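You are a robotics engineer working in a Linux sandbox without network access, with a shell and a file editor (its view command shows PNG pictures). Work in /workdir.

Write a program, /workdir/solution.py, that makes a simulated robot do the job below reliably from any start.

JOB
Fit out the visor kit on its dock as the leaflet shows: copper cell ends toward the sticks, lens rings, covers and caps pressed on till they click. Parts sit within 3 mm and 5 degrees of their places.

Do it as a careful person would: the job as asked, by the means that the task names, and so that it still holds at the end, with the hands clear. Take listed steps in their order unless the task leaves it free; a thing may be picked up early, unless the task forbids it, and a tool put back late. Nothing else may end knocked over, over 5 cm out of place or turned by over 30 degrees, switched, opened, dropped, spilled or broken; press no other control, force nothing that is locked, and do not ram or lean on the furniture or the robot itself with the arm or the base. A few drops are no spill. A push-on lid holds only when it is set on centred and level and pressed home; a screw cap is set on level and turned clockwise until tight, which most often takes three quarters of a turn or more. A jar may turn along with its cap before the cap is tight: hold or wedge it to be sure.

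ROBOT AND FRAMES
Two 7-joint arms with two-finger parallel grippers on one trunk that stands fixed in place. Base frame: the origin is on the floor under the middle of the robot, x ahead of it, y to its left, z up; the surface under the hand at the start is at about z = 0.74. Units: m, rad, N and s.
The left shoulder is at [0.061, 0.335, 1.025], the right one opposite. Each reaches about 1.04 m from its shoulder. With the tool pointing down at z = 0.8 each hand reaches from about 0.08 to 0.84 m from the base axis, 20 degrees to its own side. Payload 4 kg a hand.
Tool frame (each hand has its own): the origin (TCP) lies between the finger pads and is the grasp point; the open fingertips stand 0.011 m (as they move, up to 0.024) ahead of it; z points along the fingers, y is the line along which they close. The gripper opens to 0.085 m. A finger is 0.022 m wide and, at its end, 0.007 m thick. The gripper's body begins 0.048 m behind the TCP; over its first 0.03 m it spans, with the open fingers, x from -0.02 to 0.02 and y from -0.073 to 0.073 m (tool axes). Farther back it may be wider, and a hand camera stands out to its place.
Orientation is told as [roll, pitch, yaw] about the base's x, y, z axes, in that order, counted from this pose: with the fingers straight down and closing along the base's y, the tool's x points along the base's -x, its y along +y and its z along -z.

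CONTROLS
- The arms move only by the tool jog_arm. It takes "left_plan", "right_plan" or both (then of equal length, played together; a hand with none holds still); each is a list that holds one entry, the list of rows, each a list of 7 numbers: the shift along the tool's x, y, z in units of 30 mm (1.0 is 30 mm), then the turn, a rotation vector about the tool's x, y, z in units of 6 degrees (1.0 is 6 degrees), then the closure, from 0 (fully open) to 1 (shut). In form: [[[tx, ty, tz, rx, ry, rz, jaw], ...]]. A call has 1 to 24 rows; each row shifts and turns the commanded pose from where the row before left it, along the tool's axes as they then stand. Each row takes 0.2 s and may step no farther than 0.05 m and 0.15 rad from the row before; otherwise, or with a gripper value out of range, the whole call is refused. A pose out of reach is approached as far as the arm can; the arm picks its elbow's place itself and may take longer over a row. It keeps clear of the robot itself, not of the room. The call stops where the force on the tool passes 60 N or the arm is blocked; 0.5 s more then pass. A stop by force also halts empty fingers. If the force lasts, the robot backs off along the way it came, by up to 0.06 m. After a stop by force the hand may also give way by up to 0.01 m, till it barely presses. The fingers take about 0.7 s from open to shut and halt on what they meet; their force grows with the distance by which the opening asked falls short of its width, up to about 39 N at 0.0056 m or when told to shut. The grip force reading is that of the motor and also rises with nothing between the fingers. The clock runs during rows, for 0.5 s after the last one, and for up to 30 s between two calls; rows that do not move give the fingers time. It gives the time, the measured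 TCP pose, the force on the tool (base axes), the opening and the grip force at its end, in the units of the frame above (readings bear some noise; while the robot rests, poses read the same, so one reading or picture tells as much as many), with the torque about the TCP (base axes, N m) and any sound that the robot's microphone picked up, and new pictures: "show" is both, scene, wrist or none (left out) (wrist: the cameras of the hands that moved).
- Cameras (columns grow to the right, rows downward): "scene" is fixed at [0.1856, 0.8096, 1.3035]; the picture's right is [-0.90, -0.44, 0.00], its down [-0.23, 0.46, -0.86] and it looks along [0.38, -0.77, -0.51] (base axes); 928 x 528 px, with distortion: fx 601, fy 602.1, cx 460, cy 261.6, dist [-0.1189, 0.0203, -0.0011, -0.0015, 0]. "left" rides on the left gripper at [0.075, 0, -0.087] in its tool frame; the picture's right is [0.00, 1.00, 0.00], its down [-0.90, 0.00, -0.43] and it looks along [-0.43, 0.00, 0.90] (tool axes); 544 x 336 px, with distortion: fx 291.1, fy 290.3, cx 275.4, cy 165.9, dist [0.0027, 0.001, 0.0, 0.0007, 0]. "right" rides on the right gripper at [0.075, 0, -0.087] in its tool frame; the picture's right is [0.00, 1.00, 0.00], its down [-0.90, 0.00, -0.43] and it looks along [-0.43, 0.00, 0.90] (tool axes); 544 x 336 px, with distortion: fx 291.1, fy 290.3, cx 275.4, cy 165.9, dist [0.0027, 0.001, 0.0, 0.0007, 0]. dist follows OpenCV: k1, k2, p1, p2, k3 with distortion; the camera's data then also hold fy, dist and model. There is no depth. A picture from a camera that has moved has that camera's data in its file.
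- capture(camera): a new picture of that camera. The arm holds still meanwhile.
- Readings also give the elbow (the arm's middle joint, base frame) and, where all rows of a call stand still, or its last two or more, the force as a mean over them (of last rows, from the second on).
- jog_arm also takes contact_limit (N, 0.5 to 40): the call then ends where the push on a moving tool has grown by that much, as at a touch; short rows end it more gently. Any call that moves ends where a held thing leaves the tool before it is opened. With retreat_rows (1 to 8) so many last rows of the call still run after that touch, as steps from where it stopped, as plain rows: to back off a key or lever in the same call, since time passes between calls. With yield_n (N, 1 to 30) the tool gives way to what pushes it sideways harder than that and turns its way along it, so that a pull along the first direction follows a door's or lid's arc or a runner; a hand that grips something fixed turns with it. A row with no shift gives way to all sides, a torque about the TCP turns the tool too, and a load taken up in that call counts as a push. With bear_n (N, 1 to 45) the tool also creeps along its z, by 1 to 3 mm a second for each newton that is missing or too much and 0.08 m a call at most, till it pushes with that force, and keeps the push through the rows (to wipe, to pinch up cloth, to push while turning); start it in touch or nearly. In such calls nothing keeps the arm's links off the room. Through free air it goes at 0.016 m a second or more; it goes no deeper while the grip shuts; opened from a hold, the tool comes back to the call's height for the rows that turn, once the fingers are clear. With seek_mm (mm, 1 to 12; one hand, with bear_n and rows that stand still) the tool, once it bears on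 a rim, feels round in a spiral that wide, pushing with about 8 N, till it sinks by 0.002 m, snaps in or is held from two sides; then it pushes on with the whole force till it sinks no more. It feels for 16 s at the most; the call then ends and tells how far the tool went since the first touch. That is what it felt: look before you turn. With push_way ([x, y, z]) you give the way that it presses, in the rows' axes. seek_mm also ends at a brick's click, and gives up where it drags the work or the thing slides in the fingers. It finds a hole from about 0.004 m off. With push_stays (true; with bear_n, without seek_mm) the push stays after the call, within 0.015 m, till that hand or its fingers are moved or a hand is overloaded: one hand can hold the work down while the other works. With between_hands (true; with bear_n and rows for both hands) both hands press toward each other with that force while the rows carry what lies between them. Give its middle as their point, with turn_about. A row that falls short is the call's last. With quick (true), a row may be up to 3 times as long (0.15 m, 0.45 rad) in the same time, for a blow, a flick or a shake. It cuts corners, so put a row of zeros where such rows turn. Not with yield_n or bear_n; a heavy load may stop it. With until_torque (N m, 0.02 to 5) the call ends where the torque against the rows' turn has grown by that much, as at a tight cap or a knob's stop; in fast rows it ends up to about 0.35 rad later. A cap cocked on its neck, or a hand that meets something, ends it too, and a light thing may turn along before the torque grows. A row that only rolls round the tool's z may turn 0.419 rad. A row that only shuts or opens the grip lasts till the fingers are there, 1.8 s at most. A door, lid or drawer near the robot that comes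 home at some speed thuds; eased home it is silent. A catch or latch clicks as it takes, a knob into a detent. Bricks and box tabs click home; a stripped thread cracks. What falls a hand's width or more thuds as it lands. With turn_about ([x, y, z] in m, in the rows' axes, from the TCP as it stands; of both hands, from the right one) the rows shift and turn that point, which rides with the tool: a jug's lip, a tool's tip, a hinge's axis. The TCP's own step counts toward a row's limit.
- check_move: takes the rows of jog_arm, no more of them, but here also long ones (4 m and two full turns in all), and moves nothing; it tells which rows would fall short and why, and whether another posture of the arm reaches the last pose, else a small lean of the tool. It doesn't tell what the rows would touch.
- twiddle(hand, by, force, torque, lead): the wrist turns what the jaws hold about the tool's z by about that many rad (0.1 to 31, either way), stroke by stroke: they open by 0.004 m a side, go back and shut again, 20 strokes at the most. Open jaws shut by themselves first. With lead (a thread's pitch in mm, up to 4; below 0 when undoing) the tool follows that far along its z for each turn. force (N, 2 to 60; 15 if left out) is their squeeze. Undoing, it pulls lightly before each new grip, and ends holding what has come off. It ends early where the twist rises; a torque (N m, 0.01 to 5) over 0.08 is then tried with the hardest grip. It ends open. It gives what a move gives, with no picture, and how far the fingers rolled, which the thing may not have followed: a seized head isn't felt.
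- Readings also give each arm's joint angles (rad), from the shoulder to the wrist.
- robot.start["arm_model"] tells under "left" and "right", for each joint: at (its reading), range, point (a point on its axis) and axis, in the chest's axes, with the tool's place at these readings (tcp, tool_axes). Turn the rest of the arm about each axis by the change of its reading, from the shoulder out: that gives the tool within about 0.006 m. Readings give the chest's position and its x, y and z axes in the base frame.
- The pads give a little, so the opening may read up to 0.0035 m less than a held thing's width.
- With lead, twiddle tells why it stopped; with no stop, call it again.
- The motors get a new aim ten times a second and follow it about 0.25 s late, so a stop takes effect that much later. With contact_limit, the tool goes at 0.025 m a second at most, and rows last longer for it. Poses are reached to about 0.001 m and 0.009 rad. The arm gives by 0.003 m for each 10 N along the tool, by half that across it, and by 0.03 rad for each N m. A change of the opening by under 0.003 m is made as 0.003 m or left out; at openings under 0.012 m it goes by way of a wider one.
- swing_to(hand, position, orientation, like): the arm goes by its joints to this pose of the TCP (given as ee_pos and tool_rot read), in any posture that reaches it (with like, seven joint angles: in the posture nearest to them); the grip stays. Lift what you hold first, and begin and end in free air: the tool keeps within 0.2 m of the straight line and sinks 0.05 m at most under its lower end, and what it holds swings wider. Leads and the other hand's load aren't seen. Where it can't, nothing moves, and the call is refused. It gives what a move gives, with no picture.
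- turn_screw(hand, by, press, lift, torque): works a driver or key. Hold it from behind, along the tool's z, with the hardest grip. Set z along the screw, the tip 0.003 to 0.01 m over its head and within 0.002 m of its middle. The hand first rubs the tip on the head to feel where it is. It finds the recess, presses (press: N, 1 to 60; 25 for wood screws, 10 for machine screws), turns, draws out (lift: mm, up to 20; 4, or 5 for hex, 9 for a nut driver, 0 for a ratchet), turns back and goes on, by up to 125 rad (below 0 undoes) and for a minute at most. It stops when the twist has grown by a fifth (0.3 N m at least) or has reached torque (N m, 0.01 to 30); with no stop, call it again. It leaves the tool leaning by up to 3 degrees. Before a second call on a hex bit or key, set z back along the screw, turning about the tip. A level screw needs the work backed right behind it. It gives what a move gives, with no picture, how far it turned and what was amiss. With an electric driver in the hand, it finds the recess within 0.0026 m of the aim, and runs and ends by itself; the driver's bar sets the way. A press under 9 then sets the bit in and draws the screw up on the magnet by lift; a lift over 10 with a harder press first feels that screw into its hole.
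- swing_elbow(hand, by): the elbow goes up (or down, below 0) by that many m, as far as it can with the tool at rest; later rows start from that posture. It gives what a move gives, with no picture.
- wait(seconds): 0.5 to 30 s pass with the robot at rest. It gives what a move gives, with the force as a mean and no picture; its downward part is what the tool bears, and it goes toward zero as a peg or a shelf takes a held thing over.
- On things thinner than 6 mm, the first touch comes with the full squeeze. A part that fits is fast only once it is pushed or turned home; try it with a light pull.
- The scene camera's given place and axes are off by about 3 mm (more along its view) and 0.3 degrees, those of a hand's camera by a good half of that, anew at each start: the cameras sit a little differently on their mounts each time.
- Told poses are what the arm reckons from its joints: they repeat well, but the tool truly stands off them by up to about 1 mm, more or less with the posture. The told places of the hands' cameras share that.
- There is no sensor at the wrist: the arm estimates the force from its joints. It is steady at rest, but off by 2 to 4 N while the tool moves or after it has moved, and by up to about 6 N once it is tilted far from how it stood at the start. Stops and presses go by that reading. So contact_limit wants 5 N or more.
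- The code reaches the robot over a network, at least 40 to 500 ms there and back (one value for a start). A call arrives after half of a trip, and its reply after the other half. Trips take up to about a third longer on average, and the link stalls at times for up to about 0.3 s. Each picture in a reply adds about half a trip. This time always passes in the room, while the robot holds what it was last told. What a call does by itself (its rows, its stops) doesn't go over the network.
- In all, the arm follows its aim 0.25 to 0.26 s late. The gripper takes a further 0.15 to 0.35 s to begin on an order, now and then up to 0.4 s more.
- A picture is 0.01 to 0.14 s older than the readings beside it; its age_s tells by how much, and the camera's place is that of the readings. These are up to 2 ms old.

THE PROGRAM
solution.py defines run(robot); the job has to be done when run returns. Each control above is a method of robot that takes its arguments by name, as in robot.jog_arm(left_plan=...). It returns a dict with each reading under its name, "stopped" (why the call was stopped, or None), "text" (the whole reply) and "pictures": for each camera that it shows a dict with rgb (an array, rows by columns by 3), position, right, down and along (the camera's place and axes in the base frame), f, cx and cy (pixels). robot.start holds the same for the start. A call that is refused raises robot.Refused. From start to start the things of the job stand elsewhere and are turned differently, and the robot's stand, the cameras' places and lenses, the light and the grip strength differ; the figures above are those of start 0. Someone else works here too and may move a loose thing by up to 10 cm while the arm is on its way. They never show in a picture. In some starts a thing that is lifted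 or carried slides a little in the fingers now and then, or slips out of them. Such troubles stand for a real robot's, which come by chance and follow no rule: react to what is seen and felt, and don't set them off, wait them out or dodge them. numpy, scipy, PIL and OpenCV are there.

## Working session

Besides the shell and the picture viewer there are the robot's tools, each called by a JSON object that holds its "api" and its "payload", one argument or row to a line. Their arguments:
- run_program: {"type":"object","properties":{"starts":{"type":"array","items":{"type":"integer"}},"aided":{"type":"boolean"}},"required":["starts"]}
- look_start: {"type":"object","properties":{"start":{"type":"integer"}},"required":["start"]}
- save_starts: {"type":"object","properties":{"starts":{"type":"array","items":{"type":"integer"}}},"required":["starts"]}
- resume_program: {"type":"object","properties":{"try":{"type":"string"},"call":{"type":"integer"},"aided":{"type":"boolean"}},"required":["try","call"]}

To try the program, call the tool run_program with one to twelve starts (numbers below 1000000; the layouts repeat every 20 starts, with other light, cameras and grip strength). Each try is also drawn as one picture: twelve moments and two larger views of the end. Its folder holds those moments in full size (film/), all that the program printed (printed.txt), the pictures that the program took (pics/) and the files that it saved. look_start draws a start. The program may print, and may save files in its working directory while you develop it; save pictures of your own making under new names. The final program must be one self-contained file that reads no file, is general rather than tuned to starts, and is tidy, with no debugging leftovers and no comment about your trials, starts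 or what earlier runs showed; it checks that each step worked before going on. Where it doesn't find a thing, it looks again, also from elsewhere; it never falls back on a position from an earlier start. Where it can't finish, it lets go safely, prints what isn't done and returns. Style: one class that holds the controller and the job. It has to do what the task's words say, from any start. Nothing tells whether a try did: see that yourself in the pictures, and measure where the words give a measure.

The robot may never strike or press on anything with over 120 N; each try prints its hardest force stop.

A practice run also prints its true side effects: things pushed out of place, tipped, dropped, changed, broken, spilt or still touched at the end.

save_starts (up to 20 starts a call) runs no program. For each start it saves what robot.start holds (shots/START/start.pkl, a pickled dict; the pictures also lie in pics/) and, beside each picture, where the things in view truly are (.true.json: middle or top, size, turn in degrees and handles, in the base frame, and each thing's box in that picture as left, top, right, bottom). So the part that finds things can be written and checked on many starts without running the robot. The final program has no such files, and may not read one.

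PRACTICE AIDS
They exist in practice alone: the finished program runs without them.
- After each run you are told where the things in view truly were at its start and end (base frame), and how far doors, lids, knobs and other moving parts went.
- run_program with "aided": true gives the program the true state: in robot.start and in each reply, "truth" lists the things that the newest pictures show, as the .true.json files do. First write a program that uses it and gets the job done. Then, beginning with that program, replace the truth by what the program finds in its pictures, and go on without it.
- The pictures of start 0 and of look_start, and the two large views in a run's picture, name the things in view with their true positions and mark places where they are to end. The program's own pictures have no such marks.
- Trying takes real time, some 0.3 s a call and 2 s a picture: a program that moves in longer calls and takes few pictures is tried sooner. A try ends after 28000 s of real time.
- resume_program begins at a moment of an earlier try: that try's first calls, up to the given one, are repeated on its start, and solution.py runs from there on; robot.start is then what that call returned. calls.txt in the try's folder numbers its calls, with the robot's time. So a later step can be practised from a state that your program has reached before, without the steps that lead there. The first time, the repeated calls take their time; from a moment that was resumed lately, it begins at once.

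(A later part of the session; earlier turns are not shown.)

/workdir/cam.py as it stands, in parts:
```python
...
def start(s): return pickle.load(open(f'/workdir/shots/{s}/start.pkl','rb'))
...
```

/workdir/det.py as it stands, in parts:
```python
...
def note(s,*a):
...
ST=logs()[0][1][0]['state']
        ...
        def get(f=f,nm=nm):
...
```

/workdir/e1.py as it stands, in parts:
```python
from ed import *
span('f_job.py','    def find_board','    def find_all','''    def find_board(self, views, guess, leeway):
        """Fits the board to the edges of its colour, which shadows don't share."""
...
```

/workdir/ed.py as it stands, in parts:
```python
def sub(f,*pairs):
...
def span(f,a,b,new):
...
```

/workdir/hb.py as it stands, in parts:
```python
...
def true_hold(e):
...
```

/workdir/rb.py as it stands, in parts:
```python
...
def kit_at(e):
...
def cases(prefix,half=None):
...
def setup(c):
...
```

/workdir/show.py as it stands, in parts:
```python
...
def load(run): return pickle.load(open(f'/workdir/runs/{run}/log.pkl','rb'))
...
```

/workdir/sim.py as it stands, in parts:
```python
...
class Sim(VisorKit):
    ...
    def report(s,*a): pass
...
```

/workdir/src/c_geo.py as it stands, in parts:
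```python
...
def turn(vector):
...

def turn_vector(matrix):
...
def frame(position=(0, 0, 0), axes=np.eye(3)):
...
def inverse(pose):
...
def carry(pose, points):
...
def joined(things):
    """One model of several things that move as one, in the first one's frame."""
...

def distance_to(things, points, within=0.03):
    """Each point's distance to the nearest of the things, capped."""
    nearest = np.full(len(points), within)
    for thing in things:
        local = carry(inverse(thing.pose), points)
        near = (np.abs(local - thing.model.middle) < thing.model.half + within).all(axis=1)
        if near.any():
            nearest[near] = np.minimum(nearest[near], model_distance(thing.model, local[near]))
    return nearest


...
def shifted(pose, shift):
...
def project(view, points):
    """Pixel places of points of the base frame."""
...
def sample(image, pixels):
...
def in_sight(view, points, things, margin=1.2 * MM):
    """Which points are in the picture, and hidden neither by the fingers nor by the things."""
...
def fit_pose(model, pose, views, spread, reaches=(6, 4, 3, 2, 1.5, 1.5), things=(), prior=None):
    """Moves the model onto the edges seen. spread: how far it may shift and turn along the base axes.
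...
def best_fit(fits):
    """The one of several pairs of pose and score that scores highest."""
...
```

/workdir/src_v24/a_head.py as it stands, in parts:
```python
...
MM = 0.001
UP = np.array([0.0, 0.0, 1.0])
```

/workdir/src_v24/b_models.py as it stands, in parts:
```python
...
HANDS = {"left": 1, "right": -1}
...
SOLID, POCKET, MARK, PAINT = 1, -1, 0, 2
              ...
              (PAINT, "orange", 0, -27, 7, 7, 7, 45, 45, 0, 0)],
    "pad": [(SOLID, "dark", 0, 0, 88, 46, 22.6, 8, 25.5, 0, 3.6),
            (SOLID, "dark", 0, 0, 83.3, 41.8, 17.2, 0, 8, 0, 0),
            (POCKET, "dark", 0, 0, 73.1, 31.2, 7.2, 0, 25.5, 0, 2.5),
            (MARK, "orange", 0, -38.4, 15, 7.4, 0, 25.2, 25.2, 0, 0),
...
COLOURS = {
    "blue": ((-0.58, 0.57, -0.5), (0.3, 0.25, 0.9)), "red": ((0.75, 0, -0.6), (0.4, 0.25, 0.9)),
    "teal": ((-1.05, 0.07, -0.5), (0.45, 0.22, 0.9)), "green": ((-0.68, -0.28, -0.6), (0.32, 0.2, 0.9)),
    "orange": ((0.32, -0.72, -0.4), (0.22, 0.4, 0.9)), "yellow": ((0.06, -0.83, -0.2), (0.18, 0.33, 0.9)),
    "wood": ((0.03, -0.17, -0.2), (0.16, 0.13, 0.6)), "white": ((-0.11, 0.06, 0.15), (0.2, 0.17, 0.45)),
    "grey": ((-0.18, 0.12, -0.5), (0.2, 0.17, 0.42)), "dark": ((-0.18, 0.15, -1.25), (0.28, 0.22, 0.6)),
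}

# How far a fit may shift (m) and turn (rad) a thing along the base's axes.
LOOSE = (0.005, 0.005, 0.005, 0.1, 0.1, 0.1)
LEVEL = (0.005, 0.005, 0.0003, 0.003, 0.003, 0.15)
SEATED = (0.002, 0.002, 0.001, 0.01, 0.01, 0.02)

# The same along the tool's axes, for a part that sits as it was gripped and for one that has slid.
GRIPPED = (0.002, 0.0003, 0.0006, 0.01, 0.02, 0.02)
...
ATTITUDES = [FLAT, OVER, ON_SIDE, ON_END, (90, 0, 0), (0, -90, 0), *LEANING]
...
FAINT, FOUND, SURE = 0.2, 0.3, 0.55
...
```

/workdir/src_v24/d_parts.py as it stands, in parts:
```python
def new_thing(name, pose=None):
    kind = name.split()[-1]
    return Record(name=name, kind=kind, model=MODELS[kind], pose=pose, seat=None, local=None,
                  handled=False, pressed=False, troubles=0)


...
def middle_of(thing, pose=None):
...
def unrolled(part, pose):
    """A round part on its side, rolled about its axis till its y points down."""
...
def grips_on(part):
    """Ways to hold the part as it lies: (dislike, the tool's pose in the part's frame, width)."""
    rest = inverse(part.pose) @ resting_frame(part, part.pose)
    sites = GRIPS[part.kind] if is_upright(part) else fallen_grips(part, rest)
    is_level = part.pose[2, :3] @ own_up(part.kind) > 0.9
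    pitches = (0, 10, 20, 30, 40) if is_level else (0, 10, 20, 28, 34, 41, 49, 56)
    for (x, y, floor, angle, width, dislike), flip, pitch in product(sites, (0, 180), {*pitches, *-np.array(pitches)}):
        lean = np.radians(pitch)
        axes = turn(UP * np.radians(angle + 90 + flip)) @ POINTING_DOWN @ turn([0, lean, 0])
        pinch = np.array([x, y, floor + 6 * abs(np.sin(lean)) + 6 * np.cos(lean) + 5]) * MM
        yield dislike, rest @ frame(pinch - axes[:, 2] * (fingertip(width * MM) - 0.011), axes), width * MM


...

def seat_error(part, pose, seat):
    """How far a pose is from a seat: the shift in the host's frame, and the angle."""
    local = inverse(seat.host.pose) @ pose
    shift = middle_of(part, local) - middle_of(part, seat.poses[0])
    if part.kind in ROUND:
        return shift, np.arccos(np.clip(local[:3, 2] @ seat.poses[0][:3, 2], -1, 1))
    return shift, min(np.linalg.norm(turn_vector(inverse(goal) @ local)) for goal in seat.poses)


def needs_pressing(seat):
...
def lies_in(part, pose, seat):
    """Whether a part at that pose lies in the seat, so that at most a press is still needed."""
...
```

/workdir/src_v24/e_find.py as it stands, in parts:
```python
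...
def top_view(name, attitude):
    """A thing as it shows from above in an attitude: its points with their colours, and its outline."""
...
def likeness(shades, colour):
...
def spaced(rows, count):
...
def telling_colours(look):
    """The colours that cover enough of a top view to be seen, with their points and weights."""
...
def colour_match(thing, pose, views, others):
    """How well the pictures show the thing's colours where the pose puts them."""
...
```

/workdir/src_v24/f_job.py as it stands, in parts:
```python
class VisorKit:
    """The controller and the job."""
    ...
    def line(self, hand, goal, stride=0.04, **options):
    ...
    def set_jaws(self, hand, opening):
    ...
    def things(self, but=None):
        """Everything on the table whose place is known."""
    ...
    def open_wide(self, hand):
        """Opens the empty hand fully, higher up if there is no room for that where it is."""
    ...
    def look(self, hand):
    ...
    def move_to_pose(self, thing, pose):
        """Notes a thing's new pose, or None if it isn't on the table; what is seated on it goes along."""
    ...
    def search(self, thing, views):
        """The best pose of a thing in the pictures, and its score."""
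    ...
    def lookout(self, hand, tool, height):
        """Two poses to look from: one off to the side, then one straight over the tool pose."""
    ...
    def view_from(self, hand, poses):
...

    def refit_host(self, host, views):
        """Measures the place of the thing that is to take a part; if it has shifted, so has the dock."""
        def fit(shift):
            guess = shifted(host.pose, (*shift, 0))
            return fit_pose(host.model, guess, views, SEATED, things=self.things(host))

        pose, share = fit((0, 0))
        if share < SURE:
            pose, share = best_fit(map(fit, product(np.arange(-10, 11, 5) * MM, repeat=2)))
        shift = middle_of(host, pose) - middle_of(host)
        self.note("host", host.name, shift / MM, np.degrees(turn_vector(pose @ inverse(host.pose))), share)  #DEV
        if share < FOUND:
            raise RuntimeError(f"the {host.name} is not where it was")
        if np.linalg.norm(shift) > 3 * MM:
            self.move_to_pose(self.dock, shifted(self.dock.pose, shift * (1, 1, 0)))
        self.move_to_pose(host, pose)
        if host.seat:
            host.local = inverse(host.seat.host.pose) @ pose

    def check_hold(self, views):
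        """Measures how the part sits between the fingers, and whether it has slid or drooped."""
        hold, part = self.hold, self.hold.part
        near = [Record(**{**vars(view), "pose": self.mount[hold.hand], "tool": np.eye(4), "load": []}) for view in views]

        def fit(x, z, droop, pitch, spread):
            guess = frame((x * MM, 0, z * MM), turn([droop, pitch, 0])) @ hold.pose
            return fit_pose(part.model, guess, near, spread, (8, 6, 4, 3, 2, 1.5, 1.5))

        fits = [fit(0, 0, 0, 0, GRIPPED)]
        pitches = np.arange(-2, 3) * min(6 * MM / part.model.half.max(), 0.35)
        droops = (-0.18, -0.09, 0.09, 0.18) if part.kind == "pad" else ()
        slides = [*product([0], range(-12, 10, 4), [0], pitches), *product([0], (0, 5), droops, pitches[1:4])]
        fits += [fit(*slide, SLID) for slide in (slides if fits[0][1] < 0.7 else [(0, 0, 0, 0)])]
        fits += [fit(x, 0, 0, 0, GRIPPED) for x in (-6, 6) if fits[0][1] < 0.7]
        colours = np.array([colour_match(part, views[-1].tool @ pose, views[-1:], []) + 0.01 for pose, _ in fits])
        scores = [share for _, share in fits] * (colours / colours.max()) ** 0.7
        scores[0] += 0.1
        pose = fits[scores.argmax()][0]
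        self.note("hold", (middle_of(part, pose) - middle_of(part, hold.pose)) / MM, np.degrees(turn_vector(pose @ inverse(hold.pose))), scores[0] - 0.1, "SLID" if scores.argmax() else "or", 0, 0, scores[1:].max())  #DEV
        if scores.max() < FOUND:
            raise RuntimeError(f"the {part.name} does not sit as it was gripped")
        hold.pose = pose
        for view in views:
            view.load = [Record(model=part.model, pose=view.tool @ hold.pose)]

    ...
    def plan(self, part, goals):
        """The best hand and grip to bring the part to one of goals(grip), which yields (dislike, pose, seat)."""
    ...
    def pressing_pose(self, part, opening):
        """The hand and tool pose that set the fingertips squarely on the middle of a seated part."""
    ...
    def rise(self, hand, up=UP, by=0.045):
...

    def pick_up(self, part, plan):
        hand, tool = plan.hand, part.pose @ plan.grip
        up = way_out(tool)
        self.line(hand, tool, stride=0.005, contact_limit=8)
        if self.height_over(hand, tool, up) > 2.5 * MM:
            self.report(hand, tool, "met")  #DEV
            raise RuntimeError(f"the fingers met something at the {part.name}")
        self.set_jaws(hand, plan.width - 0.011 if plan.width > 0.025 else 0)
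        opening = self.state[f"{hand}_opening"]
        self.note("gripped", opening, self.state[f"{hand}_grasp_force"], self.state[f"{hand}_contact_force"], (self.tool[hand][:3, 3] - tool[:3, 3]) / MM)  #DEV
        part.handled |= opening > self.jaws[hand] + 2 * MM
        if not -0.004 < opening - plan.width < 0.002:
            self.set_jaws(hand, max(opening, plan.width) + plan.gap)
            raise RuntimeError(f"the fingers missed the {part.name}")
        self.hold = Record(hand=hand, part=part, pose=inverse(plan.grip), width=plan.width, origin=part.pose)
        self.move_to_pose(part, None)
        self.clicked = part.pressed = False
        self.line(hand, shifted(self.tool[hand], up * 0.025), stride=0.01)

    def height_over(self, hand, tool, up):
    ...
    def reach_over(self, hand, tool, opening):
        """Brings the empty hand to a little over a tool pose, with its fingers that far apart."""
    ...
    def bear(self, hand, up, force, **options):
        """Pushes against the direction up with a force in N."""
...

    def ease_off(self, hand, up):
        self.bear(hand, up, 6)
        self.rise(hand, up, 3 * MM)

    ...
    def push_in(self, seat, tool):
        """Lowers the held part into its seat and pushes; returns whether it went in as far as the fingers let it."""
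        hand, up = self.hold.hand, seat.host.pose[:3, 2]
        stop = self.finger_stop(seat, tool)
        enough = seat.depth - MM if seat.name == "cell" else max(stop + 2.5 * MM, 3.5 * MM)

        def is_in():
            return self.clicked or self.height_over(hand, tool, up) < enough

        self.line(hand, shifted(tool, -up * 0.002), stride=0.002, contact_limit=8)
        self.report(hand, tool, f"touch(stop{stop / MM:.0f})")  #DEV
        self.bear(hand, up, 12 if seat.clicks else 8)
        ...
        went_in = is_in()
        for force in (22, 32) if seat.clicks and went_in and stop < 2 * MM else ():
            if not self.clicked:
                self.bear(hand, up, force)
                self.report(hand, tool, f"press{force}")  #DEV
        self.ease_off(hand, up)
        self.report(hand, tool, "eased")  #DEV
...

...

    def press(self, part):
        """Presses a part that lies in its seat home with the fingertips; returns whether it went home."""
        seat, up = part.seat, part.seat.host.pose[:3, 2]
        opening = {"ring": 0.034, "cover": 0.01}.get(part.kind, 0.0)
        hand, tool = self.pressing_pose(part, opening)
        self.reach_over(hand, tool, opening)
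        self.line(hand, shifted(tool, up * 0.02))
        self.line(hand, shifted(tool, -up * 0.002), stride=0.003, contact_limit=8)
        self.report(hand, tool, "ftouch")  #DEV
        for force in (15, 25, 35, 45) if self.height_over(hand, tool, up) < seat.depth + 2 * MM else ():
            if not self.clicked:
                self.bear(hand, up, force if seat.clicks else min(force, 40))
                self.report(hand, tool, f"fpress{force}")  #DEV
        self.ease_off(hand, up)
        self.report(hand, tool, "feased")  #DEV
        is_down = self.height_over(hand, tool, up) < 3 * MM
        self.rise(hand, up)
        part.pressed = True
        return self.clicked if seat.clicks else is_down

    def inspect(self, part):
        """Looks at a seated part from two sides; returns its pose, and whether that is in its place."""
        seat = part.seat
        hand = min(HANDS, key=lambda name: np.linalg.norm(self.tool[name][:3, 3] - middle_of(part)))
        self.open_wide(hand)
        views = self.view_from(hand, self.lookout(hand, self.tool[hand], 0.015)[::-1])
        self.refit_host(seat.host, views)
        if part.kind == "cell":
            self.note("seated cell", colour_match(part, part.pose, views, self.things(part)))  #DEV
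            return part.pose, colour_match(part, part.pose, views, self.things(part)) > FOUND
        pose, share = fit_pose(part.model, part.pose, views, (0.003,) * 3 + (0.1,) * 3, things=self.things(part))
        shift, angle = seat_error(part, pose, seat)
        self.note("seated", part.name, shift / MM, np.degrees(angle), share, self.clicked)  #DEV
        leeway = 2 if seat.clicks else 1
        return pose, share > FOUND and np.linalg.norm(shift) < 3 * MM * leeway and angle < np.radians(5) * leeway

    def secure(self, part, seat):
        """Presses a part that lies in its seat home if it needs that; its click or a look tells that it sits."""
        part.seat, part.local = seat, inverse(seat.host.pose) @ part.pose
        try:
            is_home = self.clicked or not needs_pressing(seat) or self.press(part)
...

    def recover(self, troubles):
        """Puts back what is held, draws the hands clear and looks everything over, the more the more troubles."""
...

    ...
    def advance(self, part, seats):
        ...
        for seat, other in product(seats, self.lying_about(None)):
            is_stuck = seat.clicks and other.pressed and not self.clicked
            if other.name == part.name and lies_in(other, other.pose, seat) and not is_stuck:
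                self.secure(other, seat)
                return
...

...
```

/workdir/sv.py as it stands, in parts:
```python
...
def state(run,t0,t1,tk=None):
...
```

```bash
cd /workdir && python3 - <<'E'
from ed import *
span('f_job.py','    def refit_host(self','    def check_hold(self','''    def fit_together(self, things, views, reaches, shifts):
        """Fits things as one body, starting from several shifts in mm; returns the first one's pose and the share."""
        model, others = joined(things), [other for other in self.things() if all(other is not each for each in things)]
        return best_fit(fit_pose(model, shifted(things[0].pose, np.r_[shift, 0] * MM), views, SEATED, reaches, others)
                        for shift in shifts)

    def refit_host(self, host, views):
        """Measures the place of the kit as a whole, then more finely that of the thing that is to take a part."""
        fitted = [part for part in self.parts if part.seat and part.seat.done and part.pose is not None]
        kit, before = [self.dock, *(part for part in fitted if part.kind != "cell")], host.pose
        pose, share = self.fit_together(kit, views, (16, 11, 8, 6, 4, 3), [(0, 0)])
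        if share < 0.45:
            pose, share = self.fit_together(kit, views, (16, 11, 8, 6, 4, 3), product((-9, 0, 9), repeat=2))
        self.move_to_pose(self.dock, pose)
        clicked_on = [part for part in fitted if part.seat.host is host and part.seat.clicks]
        pose, share = self.fit_together([host, *clicked_on], views, (4, 3, 2, 1.5), [(0, 0), *product((-1.6, 1.6), repeat=2)])
        self.note("host", host.name, (middle_of(host, pose) - middle_of(host, before)) / MM, np.degrees(turn_vector(pose @ inverse(before))), share)  #DEV
        if share < FOUND:
            raise RuntimeError(f"the {host.name} is not where it was")
        self.move_to_pose(host, pose)
        if host.seat:
            host.local = inverse(host.seat.host.pose) @ pose

''')
E
sed -i 's/kit, before = \[self.dock, \*(part for part in fitted if part.kind != "cell")\], host.pose/kit = [self.dock, *(part for part in fitted if part.kind != "cell")]\n        before = host.pose  #DEV/' src/f_job.py
cat > ib.py <<'E'
"""ib.py HALF: inspection benchmark"""
from rb import *
R=[]
for c in cases(os.environ.get('R','020,021,022,023,024'),int(sys.argv[1])):
    if not c.seated or c.seated=='cell': continue
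    k,vs,h,part=setup(c)
    if part is None or h is None: print('nopart',c.run,c.t,c.line);continue
    try: k.refit_host(part.seat.host,vs)
    except RuntimeError as e: print(c.run,c.t,e);continue
    seat=part.seat;local=min(seat.poses,key=lambda g:np.abs(g-part.local).sum());nom=seat.host.pose@local;o=k.things(part);row=[]
    hx,hy,hz=part.model.half
    variants=[np.eye(4),frame((0,0,-.004)),frame((0,0,-.003),turn([.003/hy,0,0])),frame((0,0,-.003),turn([0,.003/hx,0])),frame((0,0,-.003),turn([-.003/hy,0,0])),frame((0,0,-.003),turn([0,-.003/hx,0]))]
    for var in variants:
        n=nom@var
        flat,fs=best_fit(fit_pose(part.model,shifted(n,(*s,0)),vs,(.001,.001,2e-5,1e-4,1e-4,.02),(4,3,2,1.5),o) for s in np.array([(0,0),(1,1),(-1,1),(1,-1),(-1,-1)])*MM)
        free,rs=best_fit(fit_pose(part.model,shifted(n,UP*z),vs,(.003,)*3+(.1,)*3,(8,6,4,3,2,1.5),o) for z in (0,3*MM,6*MM))
        d=inverse(n)@free;f=inverse(n)@flat
        row.append(np.r_[fs,rs,(middle_of(part,d)-part.model.middle)/MM,np.degrees(turn_vector(d)),np.linalg.norm(middle_of(part,f)-part.model.middle)/MM])
    R.append((c.run,c.t,part.kind,np.array(row),c.line))
pickle.dump(R,open(f'/tmp/ib{sys.argv[1]}.pkl','wb'))
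E
time bash both.sh ib.py; cat > ib2.py <<'E'
import pickle,numpy as np,collections
np.set_printoptions(precision=2,suppress=True,linewidth=200)
R=pickle.load(open('/tmp/ib0.pkl','rb'))+pickle.load(open('/tmp/ib1.pkl','rb'));G=collections.defaultdict(list)
for r in R: G[r[2]].append(r)
for g,rs in G.items():
    A=np.array([r[3] for r in rs]);print(g,len(rs))
    print('  true: flat share',np.percentile(A[:,0,0],[0,10,50]),'gain',np.percentile(A[:,0,1]-A[:,0,0],[50,90,100]),'dz',np.percentile(A[:,0,4],[0,10,50,90,100]),'xy',np.percentile(np.hypot(A[:,0,2],A[:,0,3]),[50,90,100]),'ang',np.percentile(np.linalg.norm(A[:,0,5:8],axis=1),[50,90,100]))
    for v in range(1,4): print('  var',v,'gain',np.percentile(A[:,v,1]-A[:,v,0],[0,10,50]),'dz',np.percentile(A[:,v,4],[0,10,50]))
    for r in rs:
        a=r[3][0]
        if a[4]>2 or np.linalg.norm(a[5:8])>3.5 or np.hypot(a[2],a[3])>2.3 or r[0]=='024_208': print('    ',r[0],r[1],a)
E
python3 ib2.py
```

```text
visor 38
  true: flat share [0.74 0.78 0.82] gain [0.01 0.03 0.04] dz [-0.22  0.05  0.3   0.53  0.73] xy [0.68 0.91 1.33] ang [0.28 0.56 0.72]
  var 1 gain [0.24 0.28 0.32] dz [3.77 4.04 4.28]
  var 2 gain [0.02 0.08 0.3 ] dz [2.1  2.62 3.24]
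  var 3 gain [0.18 0.23 0.29] dz [2.74 3.03 3.28]
     024_208 120 [ 0.83  0.82  0.44  0.52  0.22 -0.56 -0.05  0.04  0.78]
pad 33
  true: flat share [0.35 0.57 0.67] gain [0.   0.04 0.28] dz [-0.34 -0.22  0.16  0.68  3.94] xy [0.43 0.63 1.24] ang [0.58 1.   5.14]
  var 1 gain [-0.02  0.14  0.35] dz [3.62 3.71 4.09]
  var 2 gain [-0.01  0.14  0.25] dz [2.62 2.72 3.05]
  var 3 gain [0.03 0.14 0.24] dz [2.65 2.7  3.06]
     024_208 270 [ 0.35  0.63  0.3   1.21  3.94  4.67 -0.13 -2.14  0.32]
wand 71
  true: flat share [0.54 0.75 0.81] gain [0.01 0.05 0.12] dz [-1.9  -1.37 -0.39  0.76  2.08] xy [0.66 1.19 2.35] ang [0.89 5.28 8.04]
  var 1 gain [0.06 0.18 0.3 ] dz [1.99 2.46 3.45]
  var 2 gain [0.01 0.13 0.25] dz [1.04 1.49 2.54]
  var 3 gain [0.09 0.19 0.27] dz [0.38 1.19 2.27]
     020_48 290 [ 0.81  0.73  0.03  0.77 -1.34 -1.07 -5.16 -0.03  0.98]
     020_48 334 [ 0.7   0.75 -0.6  -0.72 -1.51 -1.59  3.39 -0.26  0.62]
     020_52 357 [ 0.75  0.7  -0.49 -0.22 -0.54 -1.19  5.1  -0.65  0.16]
     024_202 324 [ 0.78  0.76 -0.35 -0.96 -0.48 -0.1   5.6  -0.73  0.89]
     024_208 313 [ 0.79  0.77  0.14  0.86  0.34 -0.64  1.21  0.28  0.79]
     024_208 351 [ 0.54  0.53 -0.66  0.47  1.47  1.14  5.47  0.23  0.43]
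     024_208 411 [ 0.78  0.79  1.33  0.66  1.31  0.07  0.12 -0.25  1.06]
     020_58 293 [ 0.76  0.66 -0.26 -0.01  2.08  1.25  7.94 -0.23  0.46]
     020_58 441 [ 0.81  0.73  0.13 -0.05  0.03 -0.2  -6.36 -0.13  0.36]
     022_93 531 [ 0.78  0.65 -0.46 -1.   -0.   -0.13  6.48  0.4   1.03]
     024_201 496 [ 0.77  0.65  0.3  -0.79  0.77  0.44 -6.84  0.19  0.89]
     024_209 975 [ 0.77  0.7   0.04  0.05  1.45  0.07 -7.9  -0.09  0.4 ]
     024_209 1407 [ 0.74  0.84  0.52 -2.29  1.95  0.66 -4.07  0.37  0.75]
pack 24
  true: flat share [0.71 0.77 0.89] gain [0.   0.07 0.12] dz [-0.96 -0.4   0.33  0.73  1.82] xy [0.77 1.14 1.63] ang [0.79 1.7  3.39]
  var 1 gain [0.22 0.26 0.33] dz [2.85 3.59 4.25]
  var 2 gain [-0.01  0.05  0.1 ] dz [-1.45  2.05  3.85]
  var 3 gain [0.35 0.4  0.47] dz [1.98 2.51 3.15]
     024_208 901 [ 0.73  0.81  0.95  0.08 -0.96 -0.55  0.33  0.41  1.1 ]
cap 1
  true: flat share [0.21 0.21 0.21] gain [0.08 0.08 0.08] dz [-1.84 -1.84 -1.84 -1.84 -1.84] xy [0.33 0.33 0.33] ang [6.27 6.27 6.27]
  var 1 gain [0.34 0.34 0.34] dz [-4.82 -4.82 -4.82]
  var 2 gain [0.04 0.04 0.04] dz [0.62 0.62 0.62]
  var 3 gain [0.12 0.12 0.12] dz [-3.78 -3.78 -3.78]
     024_202 592 [ 0.21  0.29  0.28 -0.18 -1.84 -2.28  5.24 -2.58  0.98]
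real	2m50.692s
user	5m30.599s
sys	0m3.524s
```

```bash
cd /workdir && python3 - <<'E'
from ed import *
sub('b_models.py',('''SEATED = (0.002, 0.002, 0.001, 0.01, 0.01, 0.02)
''','''SEATED = (0.002, 0.002, 0.001, 0.01, 0.01, 0.02)
FLUSH = (0.001, 0.001, 0.00002, 0.0001, 0.0001, 0.02)
'''))
sub('d_parts.py',("handled=False, pressed=False, troubles=0)","handled=False, troubles=0, rejections=0)"))
span('f_job.py','    def press(self, part)','    def recover(self','''    def press(self, part):
        """Presses a part that lies in its seat home with the fingertips; returns whether it went home."""
        seat, up = part.seat, part.seat.host.pose[:3, 2]
        opening = {"ring": 0.034, "cover": 0.01}.get(part.kind, 0.0)
        hand, tool = self.pressing_pose(part, opening)
        self.reach_over(hand, tool, opening)
        self.line(hand, shifted(tool, up * 0.02))
        self.line(hand, shifted(tool, -up * 0.002), stride=0.003, contact_limit=8)
        self.report(hand, tool, "ftouch")  #DEV
        if self.height_over(hand, tool, up) < seat.depth + 2 * MM:
            self.bear_home(hand, tool, up, (15, 25, 35, 45 if seat.clicks else 40))
        self.ease_off(hand, up)
        self.report(hand, tool, "feased")  #DEV
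        is_down = self.height_over(hand, tool, up) < 3 * MM
        self.rise(hand, up)
        return self.clicked if seat.clicks else is_down

    def inspect(self, part):
        """Looks at a part from two sides and notes its pose; returns whether it lies in its seat."""
        seat = part.seat
        hand = min(HANDS, key=lambda name: np.linalg.norm(self.tool[name][:3, 3] - middle_of(part)))
        self.open_wide(hand)
        views = self.view_from(hand, self.lookout(hand, self.tool[hand], 0.015)[::-1])
        self.refit_host(seat.host, views)
        others = self.things(part)
        if part.kind == "cell":
            self.note("seated cell", colour_match(part, part.pose, views, others))  #DEV
            return colour_match(part, part.pose, views, others) > FOUND
        seated = seat.host.pose @ min(seat.poses, key=lambda pose: np.abs(pose - part.local).sum())
        pose, share = best_fit(fit_pose(part.model, shifted(seated, UP * lift * MM), views, LOOSE, things=others)
                               for lift in (0, 3, 6))
        flush, flush_share = fit_pose(part.model, seated, views, FLUSH, (4, 3, 2, 1.5), others)
        self.note("seated", part.name, seat_error(part, pose, seat)[0] / MM, np.degrees(seat_error(part, pose, seat)[1]), share, flush_share, self.clicked)  #DEV
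        if flush_share + 0.06 > share and seat_error(part, pose, seat)[0][2] < 2.5 * MM:
            pose, share = flush, flush_share
        part.local = inverse(seat.host.pose) @ pose
        self.move_to_pose(part, pose)
        return share > FOUND and lies_in(part, pose, seat)

    def secure(self, part, seat):
        """Presses a part that lies in its seat home if it needs that; its click or a look tells that it sits."""
        part.seat, part.local = seat, inverse(seat.host.pose) @ part.pose
        try:
            if seat.clicks:
                seat.done = self.clicked or self.inspect(part) and self.press(part)
            else:
                seat.done = (not needs_pressing(seat) or self.press(part)) and self.inspect(part)
        finally:
            part.seat = seat if seat.done else None
        self.clicked = False
        if not seat.done:
            part.rejections += 1
            raise RuntimeError(f"the {part.name} does not sit right")
        if seat.clicks:
            part.local = min(seat.poses, key=lambda pose: np.abs(pose - part.local).sum())
            self.move_to_pose(part, seat.host.pose @ part.local)

''')
sub('f_job.py',
('''        self.clicked = part.pressed = False
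''','''        self.clicked, part.rejections = False, 0
'''),
('''            is_stuck = seat.clicks and other.pressed and not self.clicked
            if other.name == part.name and lies_in(other, other.pose, seat) and not is_stuck:
''','''            if other.name == part.name and lies_in(other, other.pose, seat) and other.rejections < 2:
'''),
('''    def ease_off(self''','''    def bear_home(self, hand, tool, up, forces):
        """Pushes ever harder toward a tool pose, until there is a click or the fingers stray from it."""
        for force in forces:
            x, y, z = self.tool[hand][:3, 3] - tool[:3, 3]
            if self.clicked or np.hypot(x, y) > 5.5 * MM or z < -7 * MM:
                break
            self.bear(hand, up, force)
            self.report(hand, tool, f"press{force}")  #DEV

    def ease_off(self'''),
('''        for force in (22, 32) if seat.clicks and went_in and stop < 2 * MM else ():
            if not self.clicked:
                self.bear(hand, up, force)
                self.report(hand, tool, f"press{force}")  #DEV
''','''        if seat.clicks and went_in and stop < 2 * MM:
            self.bear_home(hand, tool, up, (22, 32))
'''))
sub('f_job.py',
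("seated = seat.host.pose @ min(seat.poses, key=lambda pose: np.abs(pose - part.local).sum())","seated = seat.host.pose @ nearest_seated(part)"),
("part.local = min(seat.poses, key=lambda pose: np.abs(pose - part.local).sum())","part.local = nearest_seated(part)"))
sub('d_parts.py',('''def seat_error(''','''def nearest_seated(part):
    """Of the poses that the part's seat allows, the one nearest to how it lies there."""
    return min(part.seat.poses, key=lambda pose: np.abs(pose - part.local).sum())


def seat_error('''))
E
cat > cs.py <<'E'
"""colour stats at hover pictures"""
from rb import *
S=collections.defaultdict(list)
for d in sorted(glob.glob('runs/02[0-4]*')):
    L=pickle.load(open(d+'/log.pkl','rb'))
    for l in open(d+'/notes.txt'):
        m=re.match(r'(\d+) hover (\D+) ([\d.]+)',l)
        if not m or float(m[3])<.3: continue
        n=max(q for q,e in enumerate(L) if e['t']<int(m[1])+.51);k=kit_at(L[n]);v=LV(L[n])
        th=min([p for p in k.things() if p.name==m[2]],key=lambda p:np.linalg.norm(middle_of(p)-v.tool[:3,3]))
        pose=unrolled(th,th.pose);look=top_view(th.name,max(ATTITUDES,key=lambda w:turn(np.radians(w))[2]@pose[2,:3]))
        for e in L[n-2:n+1]:
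          v=LV(e)
          for c,pts,w in telling_colours(look):
            P=carry(pose@inverse(look.lying),spaced(pts,60));P=P[in_sight(v,P+UP*MM,k.things(th))]
            if len(P)>8:
                sh=sample(v.shades,project(v,P)[None])[0];S[th.kind,c].append((np.median(sh,0),likeness(sh,c).mean(),d[5:]))
pickle.dump(dict(S),open('/tmp/cs.pkl','wb'))
for (kd,c),r in sorted(S.items()):
    A=np.array([x[0] for x in r]);q=np.array([x[1] for x in r])
    print(kd,c,len(r),'like',np.percentile(q,[0,5,50]),'mid',COLOURS[c][0],'rg',np.percentile(A[:,0],[0,5,50,95,100]),'bg',np.percentile(A[:,1],[0,5,50,95,100]),'L',np.percentile(A[:,2],[0,50,100]))
E
python3 cs.py
```

```text
cap teal 225 like [0.54 0.77 0.87] mid (-1.05, 0.07, -0.5) rg [-1.28 -1.23 -1.11 -0.99 -0.96] bg [-0.02  0.02  0.09  0.14  0.19] L [-1.08 -0.62 -0.39]
cell green 288 like [0.5  0.66 0.84] mid (-0.68, -0.28, -0.6) rg [-0.86 -0.79 -0.64 -0.49 -0.45] bg [-0.38 -0.34 -0.27 -0.18 -0.08] L [-1.16 -0.66 -0.47]
cell orange 288 like [0.32 0.55 0.74] mid (0.32, -0.72, -0.4) rg [0.14 0.22 0.31 0.4  0.47] bg [-0.7  -0.68 -0.58 -0.48 -0.33] L [-1.04 -0.61 -0.3 ]
cover grey 183 like [0.5  0.71 0.93] mid (-0.18, 0.12, -0.5) rg [-0.33 -0.25 -0.18 -0.08 -0.05] bg [0.01 0.05 0.13 0.18 0.21] L [-0.75 -0.47 -0.24]
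pack yellow 123 like [0.52 0.75 0.93] mid (0.06, -0.83, -0.2) rg [-0.06 -0.04  0.05  0.12  0.21] bg [-0.99 -0.95 -0.85 -0.68 -0.51] L [-0.62 -0.34 -0.1 ]
pad dark 120 like [0.36 0.41 0.61] mid (-0.18, 0.15, -1.25) rg [-0.28 -0.23 -0.15 -0.06 -0.01] bg [0.04 0.07 0.13 0.2  0.23] L [-1.14 -0.78 -0.53]
pad orange 112 like [0.51 0.6  0.81] mid (0.32, -0.72, -0.4) rg [0.28 0.29 0.35 0.45 0.48] bg [-1.07 -1.04 -0.93 -0.82 -0.78] L [-0.66 -0.34 -0.15]
ring blue 146 like [0.2  0.36 0.76] mid (-0.58, 0.57, -0.5) rg [-0.76 -0.7  -0.48 -0.24 -0.15] bg [0.38 0.42 0.57 0.67 0.71] L [-0.72 -0.36 -0.12]
ring red 126 like [0.75 0.8  0.92] mid (0.75, 0, -0.6) rg [0.54 0.62 0.76 0.89 0.94] bg [-0.15 -0.11 -0.03  0.1   0.12] L [-0.85 -0.59 -0.34]
visor dark 141 like [0.56 0.66 0.8 ] mid (-0.18, 0.15, -1.25) rg [-0.3  -0.25 -0.17 -0.08 -0.  ] bg [0.02 0.05 0.14 0.19 0.22] L [-1.47 -1.3  -1.02]
visor grey 141 like [0.44 0.64 0.89] mid (-0.18, 0.12, -0.5) rg [-0.21 -0.19 -0.14 -0.07 -0.02] bg [0.01 0.03 0.11 0.15 0.17] L [-0.8  -0.52 -0.31]
visor orange 141 like [0.52 0.68 0.85] mid (0.32, -0.72, -0.4) rg [0.31 0.34 0.39 0.45 0.49] bg [-1.01 -0.98 -0.91 -0.86 -0.84] L [-0.58 -0.35 -0.17]
visor white 141 like [0.73 0.9  0.98] mid (-0.11, 0.06, 0.15) rg [-0.17 -0.14 -0.1  -0.04  0.01] bg [-0.01  0.01  0.07  0.09  0.12] L [-0.1   0.2   0.34]
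wand dark 237 like [0.27 0.39 0.67] mid (-0.18, 0.15, -1.25) rg [-0.31 -0.21 -0.11 -0.02  0.06] bg [-0.05 -0.01  0.08  0.16  0.23] L [-1.78 -1.12 -0.8 ]
wand white 240 like [0.22 0.49 0.76] mid (-0.11, 0.06, 0.15) rg [-0.28 -0.22 -0.13 -0.05  0.01] bg [-0.02  0.01  0.08  0.15  0.17] L [-0.32  0.    0.41]
```

```bash
cd /workdir && python3 - <<'E'
from ed import *
sub('b_models.py',('"blue": ((-0.58, 0.57, -0.5), (0.3, 0.25, 0.9))','"blue": ((-0.47, 0.55, -0.45), (0.42, 0.22, 0.9))'),
('''(0.28, 0.22, 0.6)),
}''','''(0.28, 0.22, 0.6)),
    "foam": ((-0.16, 0.13, -0.95), (0.28, 0.22, 0.6)),
}'''),
('''    "pad": [(SOLID, "dark", 0, 0, 88, 46, 22.6, 8, 25.5, 0, 3.6),
            (SOLID, "dark", 0, 0, 83.3, 41.8, 17.2, 0, 8, 0, 0),
            (POCKET, "dark",''','''    "pad": [(SOLID, "foam", 0, 0, 88, 46, 22.6, 8, 25.5, 0, 3.6),
            (SOLID, "foam", 0, 0, 83.3, 41.8, 17.2, 0, 8, 0, 0),
            (POCKET, "foam",'''))
E
cat > kb.py <<'E'
"""cap hold benchmark: squashed model"""
from rb import *
def squashed(model,pose,sx,sy):
    m=Record(**vars(model));mid=carry(pose,model.middle);m.edges=model.edges.copy()
    m.edges[:,:3]=carry(inverse(pose),(carry(pose,model.edges[:,:3])-mid)*(sx,sy,1)+mid);m.members=[]
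    return m
R=[]
for c in cases('020,021,022,023,024',int(sys.argv[1])):
    e=c.es[-1]
    if not e['hold'] or e['hold'][0]!='cap' or len(c.es)!=2: continue
    part=new_thing('cap');hp=e['hold'][1];near=[Record(**{**vars(LV(f)),'pose':e['mount'],'tool':np.eye(4),'load':[]}) for f in c.es];op=e['opening'];row=[]
    T=[u for u in e['truth'] or () if u['name']=='stick cap' and np.linalg.norm(u['centre']-middle_of(part,LV(e).tool@hp))<.02]
    for sx,sy in ((1,1),(1,op/.0185),((.0185/op)**.5,op/.0185),(.0185/op,op/.0185),((.0185/op)**.5,(op/.0185)**.5)):
        m=squashed(part.model,hp,sx,min(sy,1));m.members=[(part.model,np.eye(4))] if sx==1==sy else []
        if not m.members:
            keep=m.edges[np.isin(np.arange(len(m.edges)),np.nonzero(np.hypot(*part.model.edges[:,:2].T)>.005)[0])];m.edges=keep
        p,s=fit_pose(m,hp,near,GRIPPED,(8,6,4,3,2,1.5,1.5));row.append(np.r_[s,(middle_of(part,p)-middle_of(part,hp))/MM])
    R.append((c.run,c.t,op,np.array(row),(T[0]['centre']-middle_of(part,LV(e).tool@hp))@LV(e).tool[:3,:3]/MM if T else None))
pickle.dump(R,open(f'/tmp/kb{sys.argv[1]}.pkl','wb'))
E
bash both.sh kb.py; python3 - <<'E'
import pickle,numpy as np
np.set_printoptions(precision=2,suppress=True,linewidth=200)
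R=pickle.load(open('/tmp/kb0.pkl','rb'))+pickle.load(open('/tmp/kb1.pkl','rb'))
print(np.percentile([r[2] for r in R],[0,10,25,50,75,100])*1000)
for lo,hi in((0,.0165),(.0165,.0178),(.0178,1)):
    A=np.array([r[3] for r in R if lo<=r[2]<hi]);print(len(A),'share min',A[:,:,0].min(0),'med',np.median(A[:,:,0],0),'dx',np.median(A[:,:,1],0),'dz',np.median(A[:,:,3],0),'truth',np.median([r[4] for r in R if lo<=r[2]<hi and r[4] is not None],0))
for r in R:
    if r[0] in('024_202','024_204'): print(r[:3],r[3][:,0])
E
```

```text
[15.8 15.9 16.3 16.4 16.8 16.9]
30 share min [0.54 0.66 0.61 0.38 0.53] med [0.67 0.83 0.79 0.59 0.67] dx [-0.56 -0.26 -0.9  -1.12 -1.08] dz [-0.01 -0.32  0.34  0.05  0.28] truth [-0.29  0.33 -0.4 ]
25 share min [0.54 0.59 0.64 0.45 0.55] med [0.74 0.85 0.84 0.61 0.74] dx [-0.5  -0.27 -0.8  -0.92 -0.97] dz [-0.06 -0.23  0.33  0.19  0.37] truth [ 0.18  0.16 -0.62]Traceback (most recent call last):
  File "<stdin>", line 6, in <module>
IndexError: too many indices for array: array is 1-dimensional, but 3 were indexed
```

```bash
cd /workdir && python3 - <<'E'
from ed import *
sub('c_geo.py',('''def distance_to(things''','''def squeezed(model, way, width):
    """The outer edges of a soft round part that is squeezed to a width along one of its own directions."""
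    edges = model.edges[np.hypot(*model.edges[:, :2].T) > model.half[0] / 2]
    edges[:, :3] -= np.outer(edges[:, :3] @ way, way) * max(1 - width / (2 * model.half[0]), 0)
    return Record(members=[], edges=edges, middle=model.middle)


def distance_to(things'''))
sub('f_job.py',('''        def fit(x, z, droop, pitch, spread):
            guess = frame((x * MM, 0, z * MM), turn([droop, pitch, 0])) @ hold.pose
            return fit_pose(part.model, guess, near,''','''        opening = self.state[f"{hold.hand}_opening"]
        model = squeezed(part.model, hold.pose[1, :3], opening) if part.kind == "cap" else part.model

        def fit(x, z, droop, pitch, spread):
            guess = frame((x * MM, 0, z * MM), turn([droop, pitch, 0])) @ hold.pose
            return fit_pose(model, guess, near,'''),
('''"load": []}) for view in views]

        opening''','''"load": []}) for view in views]
        opening'''),
('''        scores[0] += 0.1
''','''        scores -= [15 * abs(middle_of(part, pose) - middle_of(part, hold.pose))[0] for pose, _ in fits]
        scores[0] += 0.1
'''),
('''        self.set_jaws(hand, plan.width - 0.011 if plan.width > 0.025 else 0)
        opening = self.state[f"{hand}_opening"]
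''','''        opening = self.close_on(hand, plan.width)
        if opening > plan.width + 0.002:
            self.set_jaws(hand, opening + 0.006)
            self.rise(hand, up, 1.5 * MM)
            opening = self.close_on(hand, plan.width)
'''),
('''    def pick_up(self''','''    def close_on(self, hand, width):
        """Shuts the fingers firmly on something of that width; returns where they stopped."""
        self.set_jaws(hand, width - 0.011 if width > 0.025 else 0)
        return self.state[f"{hand}_opening"]

    def pick_up(self'''))
sub('d_parts.py',("floor + 6 * abs(np.sin(lean))","floor + 8 * abs(np.sin(lean))"))
E
cat > kb.py <<'E'
"""replays check_hold"""
from rb import *
out=[]
VisorKit.note=lambda s,*a: out.append(a)
for c in cases('020,021,022,023,024',int(sys.argv[1])):
    e=c.es[-1]
    if not e['hold'] or len(c.es)!=2: continue
    if not(e['hold'][0]=='cap' or (c.run,c.t) in (('020_43',138),('020_47',226),('020_50',343),('020_58',1048),('021_76',615),('024_201',210),('022_81',209),('023_105',714))): continue
    k=VisorKit(NS(start=dict(ST)));k.mount[e['hand']]=e['mount'];k.state[e['hand']+'_opening']=e['opening']
    k.hold=Record(hand=e['hand'],part=new_thing(e['hold'][0]),pose=e['hold'][1])
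    try: k.check_hold([LV(f) for f in c.es])
    except RuntimeError as x: print(x)
    a=out[-1]
    if a[4]=='SLID' or a[3]<.6 or np.abs(a[1]).max()>1.5 or c.run in('024_202','024_204'): print(c.run,c.t,e['hold'][0],a[1],a[2],round(a[3],2),a[4],round(a[-1],2))
E
bash both.sh kb.py
```

```text
020_43 138 blue ring [-0.04 -0.03 -5.23] [ 0.14 -0.12 -0.  ] 0.53 SLID 0.74
022_81 209 visor [ 0.25 -0.08  1.93] [-0.01  0.69  0.03] 0.51 SLID 0.62
024_202 549 cap [0.34 0.02 0.28] [0.02 0.57 0.01] 0.94 or 0.93
024_202 790 cap [ 0.8  -0.04  0.11] [-0.01  0.67  0.03] 0.88 or 0.9
024_202 842 cap [-0.05 -0.01  0.32] [0.   0.03 0.04] 0.84 or 0.82
024_204 709 cap [ 1.46 -0.01 -0.47] [-0.02  0.73 -0.02] 0.72 or 0.6
024_204 794 cap [ 0.02 -0.01 -0.18] [0.06 0.37 0.04] 0.61 or 0.62
020_47 226 pad [ 0.88 -0.07 -0.67] [ 0.34 -1.4  -0.41] 0.4 or 0.49
020_50 343 pad [ 0.04 -0.67  9.87] [ 0.03  0.18 -0.21] 0.46 SLID 0.61
020_58 1048 cover [ 0.09 -0.24  1.27] [-0.8  -4.96  0.5 ] 0.65 SLID 0.79
021_78 726 cap [-0.1  -0.09 -4.1 ] [-0.05  0.5   0.1 ] 0.46 SLID 0.71
022_93 1039 cap [-1.64  0.07 -0.12] [ 0.07 -0.01 -0.  ] 0.87 or 0.89
023_105 1144 cap [ 0.24 -0.03 -2.96] [-0.31  0.16 -0.29] 0.64 SLID 0.81
024_201 210 visor [-1.09 -0.21  2.06] [-0.02 -0.04  0.33] 0.52 SLID 0.65
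```

```bash
cd /workdir && for a in "021_start78 726" "023_start105 1144"; do set -- $a; grep -v "cand\|refine\|peak\|FOUND" runs/$1/notes.txt | cut -c1-110 | awk -v t=$2 '$1>=t-12 && $1<=t+22'; done; python3 - <<'E'
from rb import *
from hb import true_hold
for run,t in (('021_start78',726),('023_start105',1144)):
    L=load(run);e=min(L,key=lambda e:abs(e['t']-t));v,p,u=true_hold(e);print((u['centre']-middle_of(p,v.tool@e['hold'][1]))@v.tool[:3,:3]/MM)
E
```

```text
714 hover cap 0.75
718 gripped 0.0166 44.0 [0.3, 0.0, 0.6] [ 0.16 -0.26 -0.96]
726 hold [-2.89 -0.03 -0.46] [-0.02 -0.2  -0.  ] 0.76 or 0 0 0.7
726 host wand [-0.22 -0.16 -0.17] [0.03 0.35 0.24] 0.88
729 hold [ 0.23  0.03 -0.4 ] [-0.02 -0.3  -0.  ] 0.72 or 0 0 0.7
729 host wand [ 0.07  0.01 -0.13] [0.11 0.11 0.01] 0.84
732     touch(stop0) [0.04 0.46 5.51] [-0.7, -0.1, 0.6] 0.0184 stopped in row 7 (left hand): the force on the 
734     press1 [ 0.64  0.46 -2.19] [-0.8, 0.5, 1.0] 0.0184  {'heard': 'snap'}
738     eased [ 0.54  0.46 -2.19] [-0.9, 0.6, 2.1] 0.0184  {}
740 plan pack right 0.92 0.014 True 0.0852 0.63
1132 hover cap 0.72
1136 gripped 0.016 44.3 [0.0, 2.4, 1.8] [ 0.77  1.41 -0.69]
1144 hold [-1.71 -0.13 -0.13] [-0.03  0.17 -0.04] 0.63 or 0 0 0.64
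1144 host wand [ 0.21 -0.35  0.4 ] [-0.15 -0.09  0.18] 0.95
1146 hold [ 0.28  0.04 -0.47] [0.02 0.21 0.03] 0.75 or 0 0 0.76
1146 host wand [0.04 0.16 0.3 ] [-0.09 -0.05 -0.06] 0.91
1150     touch(stop0) [ 0.06 -0.31  5.37] [-2.1, 0.4, 2.1] 0.0185 stopped in row 7 (left hand): the force on t
1152     press1 [ 0.66 -0.81 -0.53] [-4.4, 1.1, 11.6] 0.0185  {}
1155     press22 [ 0.76 -0.81 -0.73] [-8.0, 2.2, 21.6] 0.0185  {}
1157     press32 [ 0.46 -0.91 -1.93] [-11.4, 2.0, 30.9] 0.0185  {'heard': 'snap'}
1161     eased [ 0.36 -0.71 -1.63] [-1.2, -0.7, 2.4] 0.0185  {}
1164 plan pack right 1.36 0.014 False 8.74 0.0
[ 0.12  0.01 -3.36]
[ 0.07 -1.03 -2.74]
```

```bash
cd /workdir
python3 - <<'E'
from det import *
import re,collections
G={}
for d in sorted(glob.glob('runs/0*')):
    if not os.path.exists(d+'/log.pkl') or 'start' not in d: continue
    try: L=pickle.load(open(d+'/log.pkl','rb'));s=int(re.search(r'start(\d+)',d)[1])%20
    except Exception: continue
    if s in G: continue
    T={t['name']:t for e in L if isinstance(e,dict) for t in e.get('truth') or ()}
    if 'visor kit leaflet' in T and 'visor kit board' in T: G[s]=T['visor kit leaflet'],T['visor kit board']
for s,(l,b) in sorted(G.items()):
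    B=frame(b['centre'],turn(UP*np.radians(b['yaw'])));print(s,carry(inverse(B),np.array(l['centre']))*1000,l['size'],l['yaw']-b['yaw'],l['tilt'])
pickle.dump(G,open('leaflets.pkl','wb'))
E
```

```text
0 [-19. 274. 123.] [0.42, 0.193, 0.265] -2.0 0
1 [  8.73 270.89 123.  ] [0.42, 0.193, 0.265] -2.0 0
2 [ 46.26 271.85 123.  ] [0.42, 0.193, 0.265] 1.0 0
3 [  0. 275. 123.] [0.42, 0.193, 0.265] 0.0 0
4 [ 13.22 274.27 123.  ] [0.42, 0.193, 0.265] 1.0 0
5 [-32.86 278.47 123.  ] [0.42, 0.193, 0.265] 1.0 0
6 [ -9. 278. 123.] [0.42, 0.193, 0.265] -1.0 0
7 [ 37.21 274.69 123.  ] [0.42, 0.193, 0.265] 2.0 0
8 [-25.13 279.48 123.  ] [0.42, 0.193, 0.265] -4.0 0
9 [ 31. 273. 123.] [0.42, 0.193, 0.265] 0.0 0
10 [ -4. 281. 123.] [0.42, 0.193, 0.265] 0.0 0
11 [-24. 280. 123.] [0.42, 0.193, 0.265] 0.0 0
12 [-18. 270. 123.] [0.42, 0.193, 0.265] 1.0 0
13 [ -5.29 270.13 123.  ] [0.42, 0.193, 0.265] -1.0 0
14 [-36. 278. 123.] [0.42, 0.193, 0.265] 1.0 0
15 [  0. 275. 123.] [0.42, 0.193, 0.265] 0.0 0
16 [  0. 275. 123.] [0.42, 0.193, 0.265] 0.0 0
17 [-36. 279. 123.] [0.42, 0.193, 0.265] -1.0 0
18 [ -8. 272. 123.] [0.42, 0.193, 0.265] -1.0 0
19 [ -5. 265. 123.] [0.42, 0.193, 0.265] 1.0 0
```

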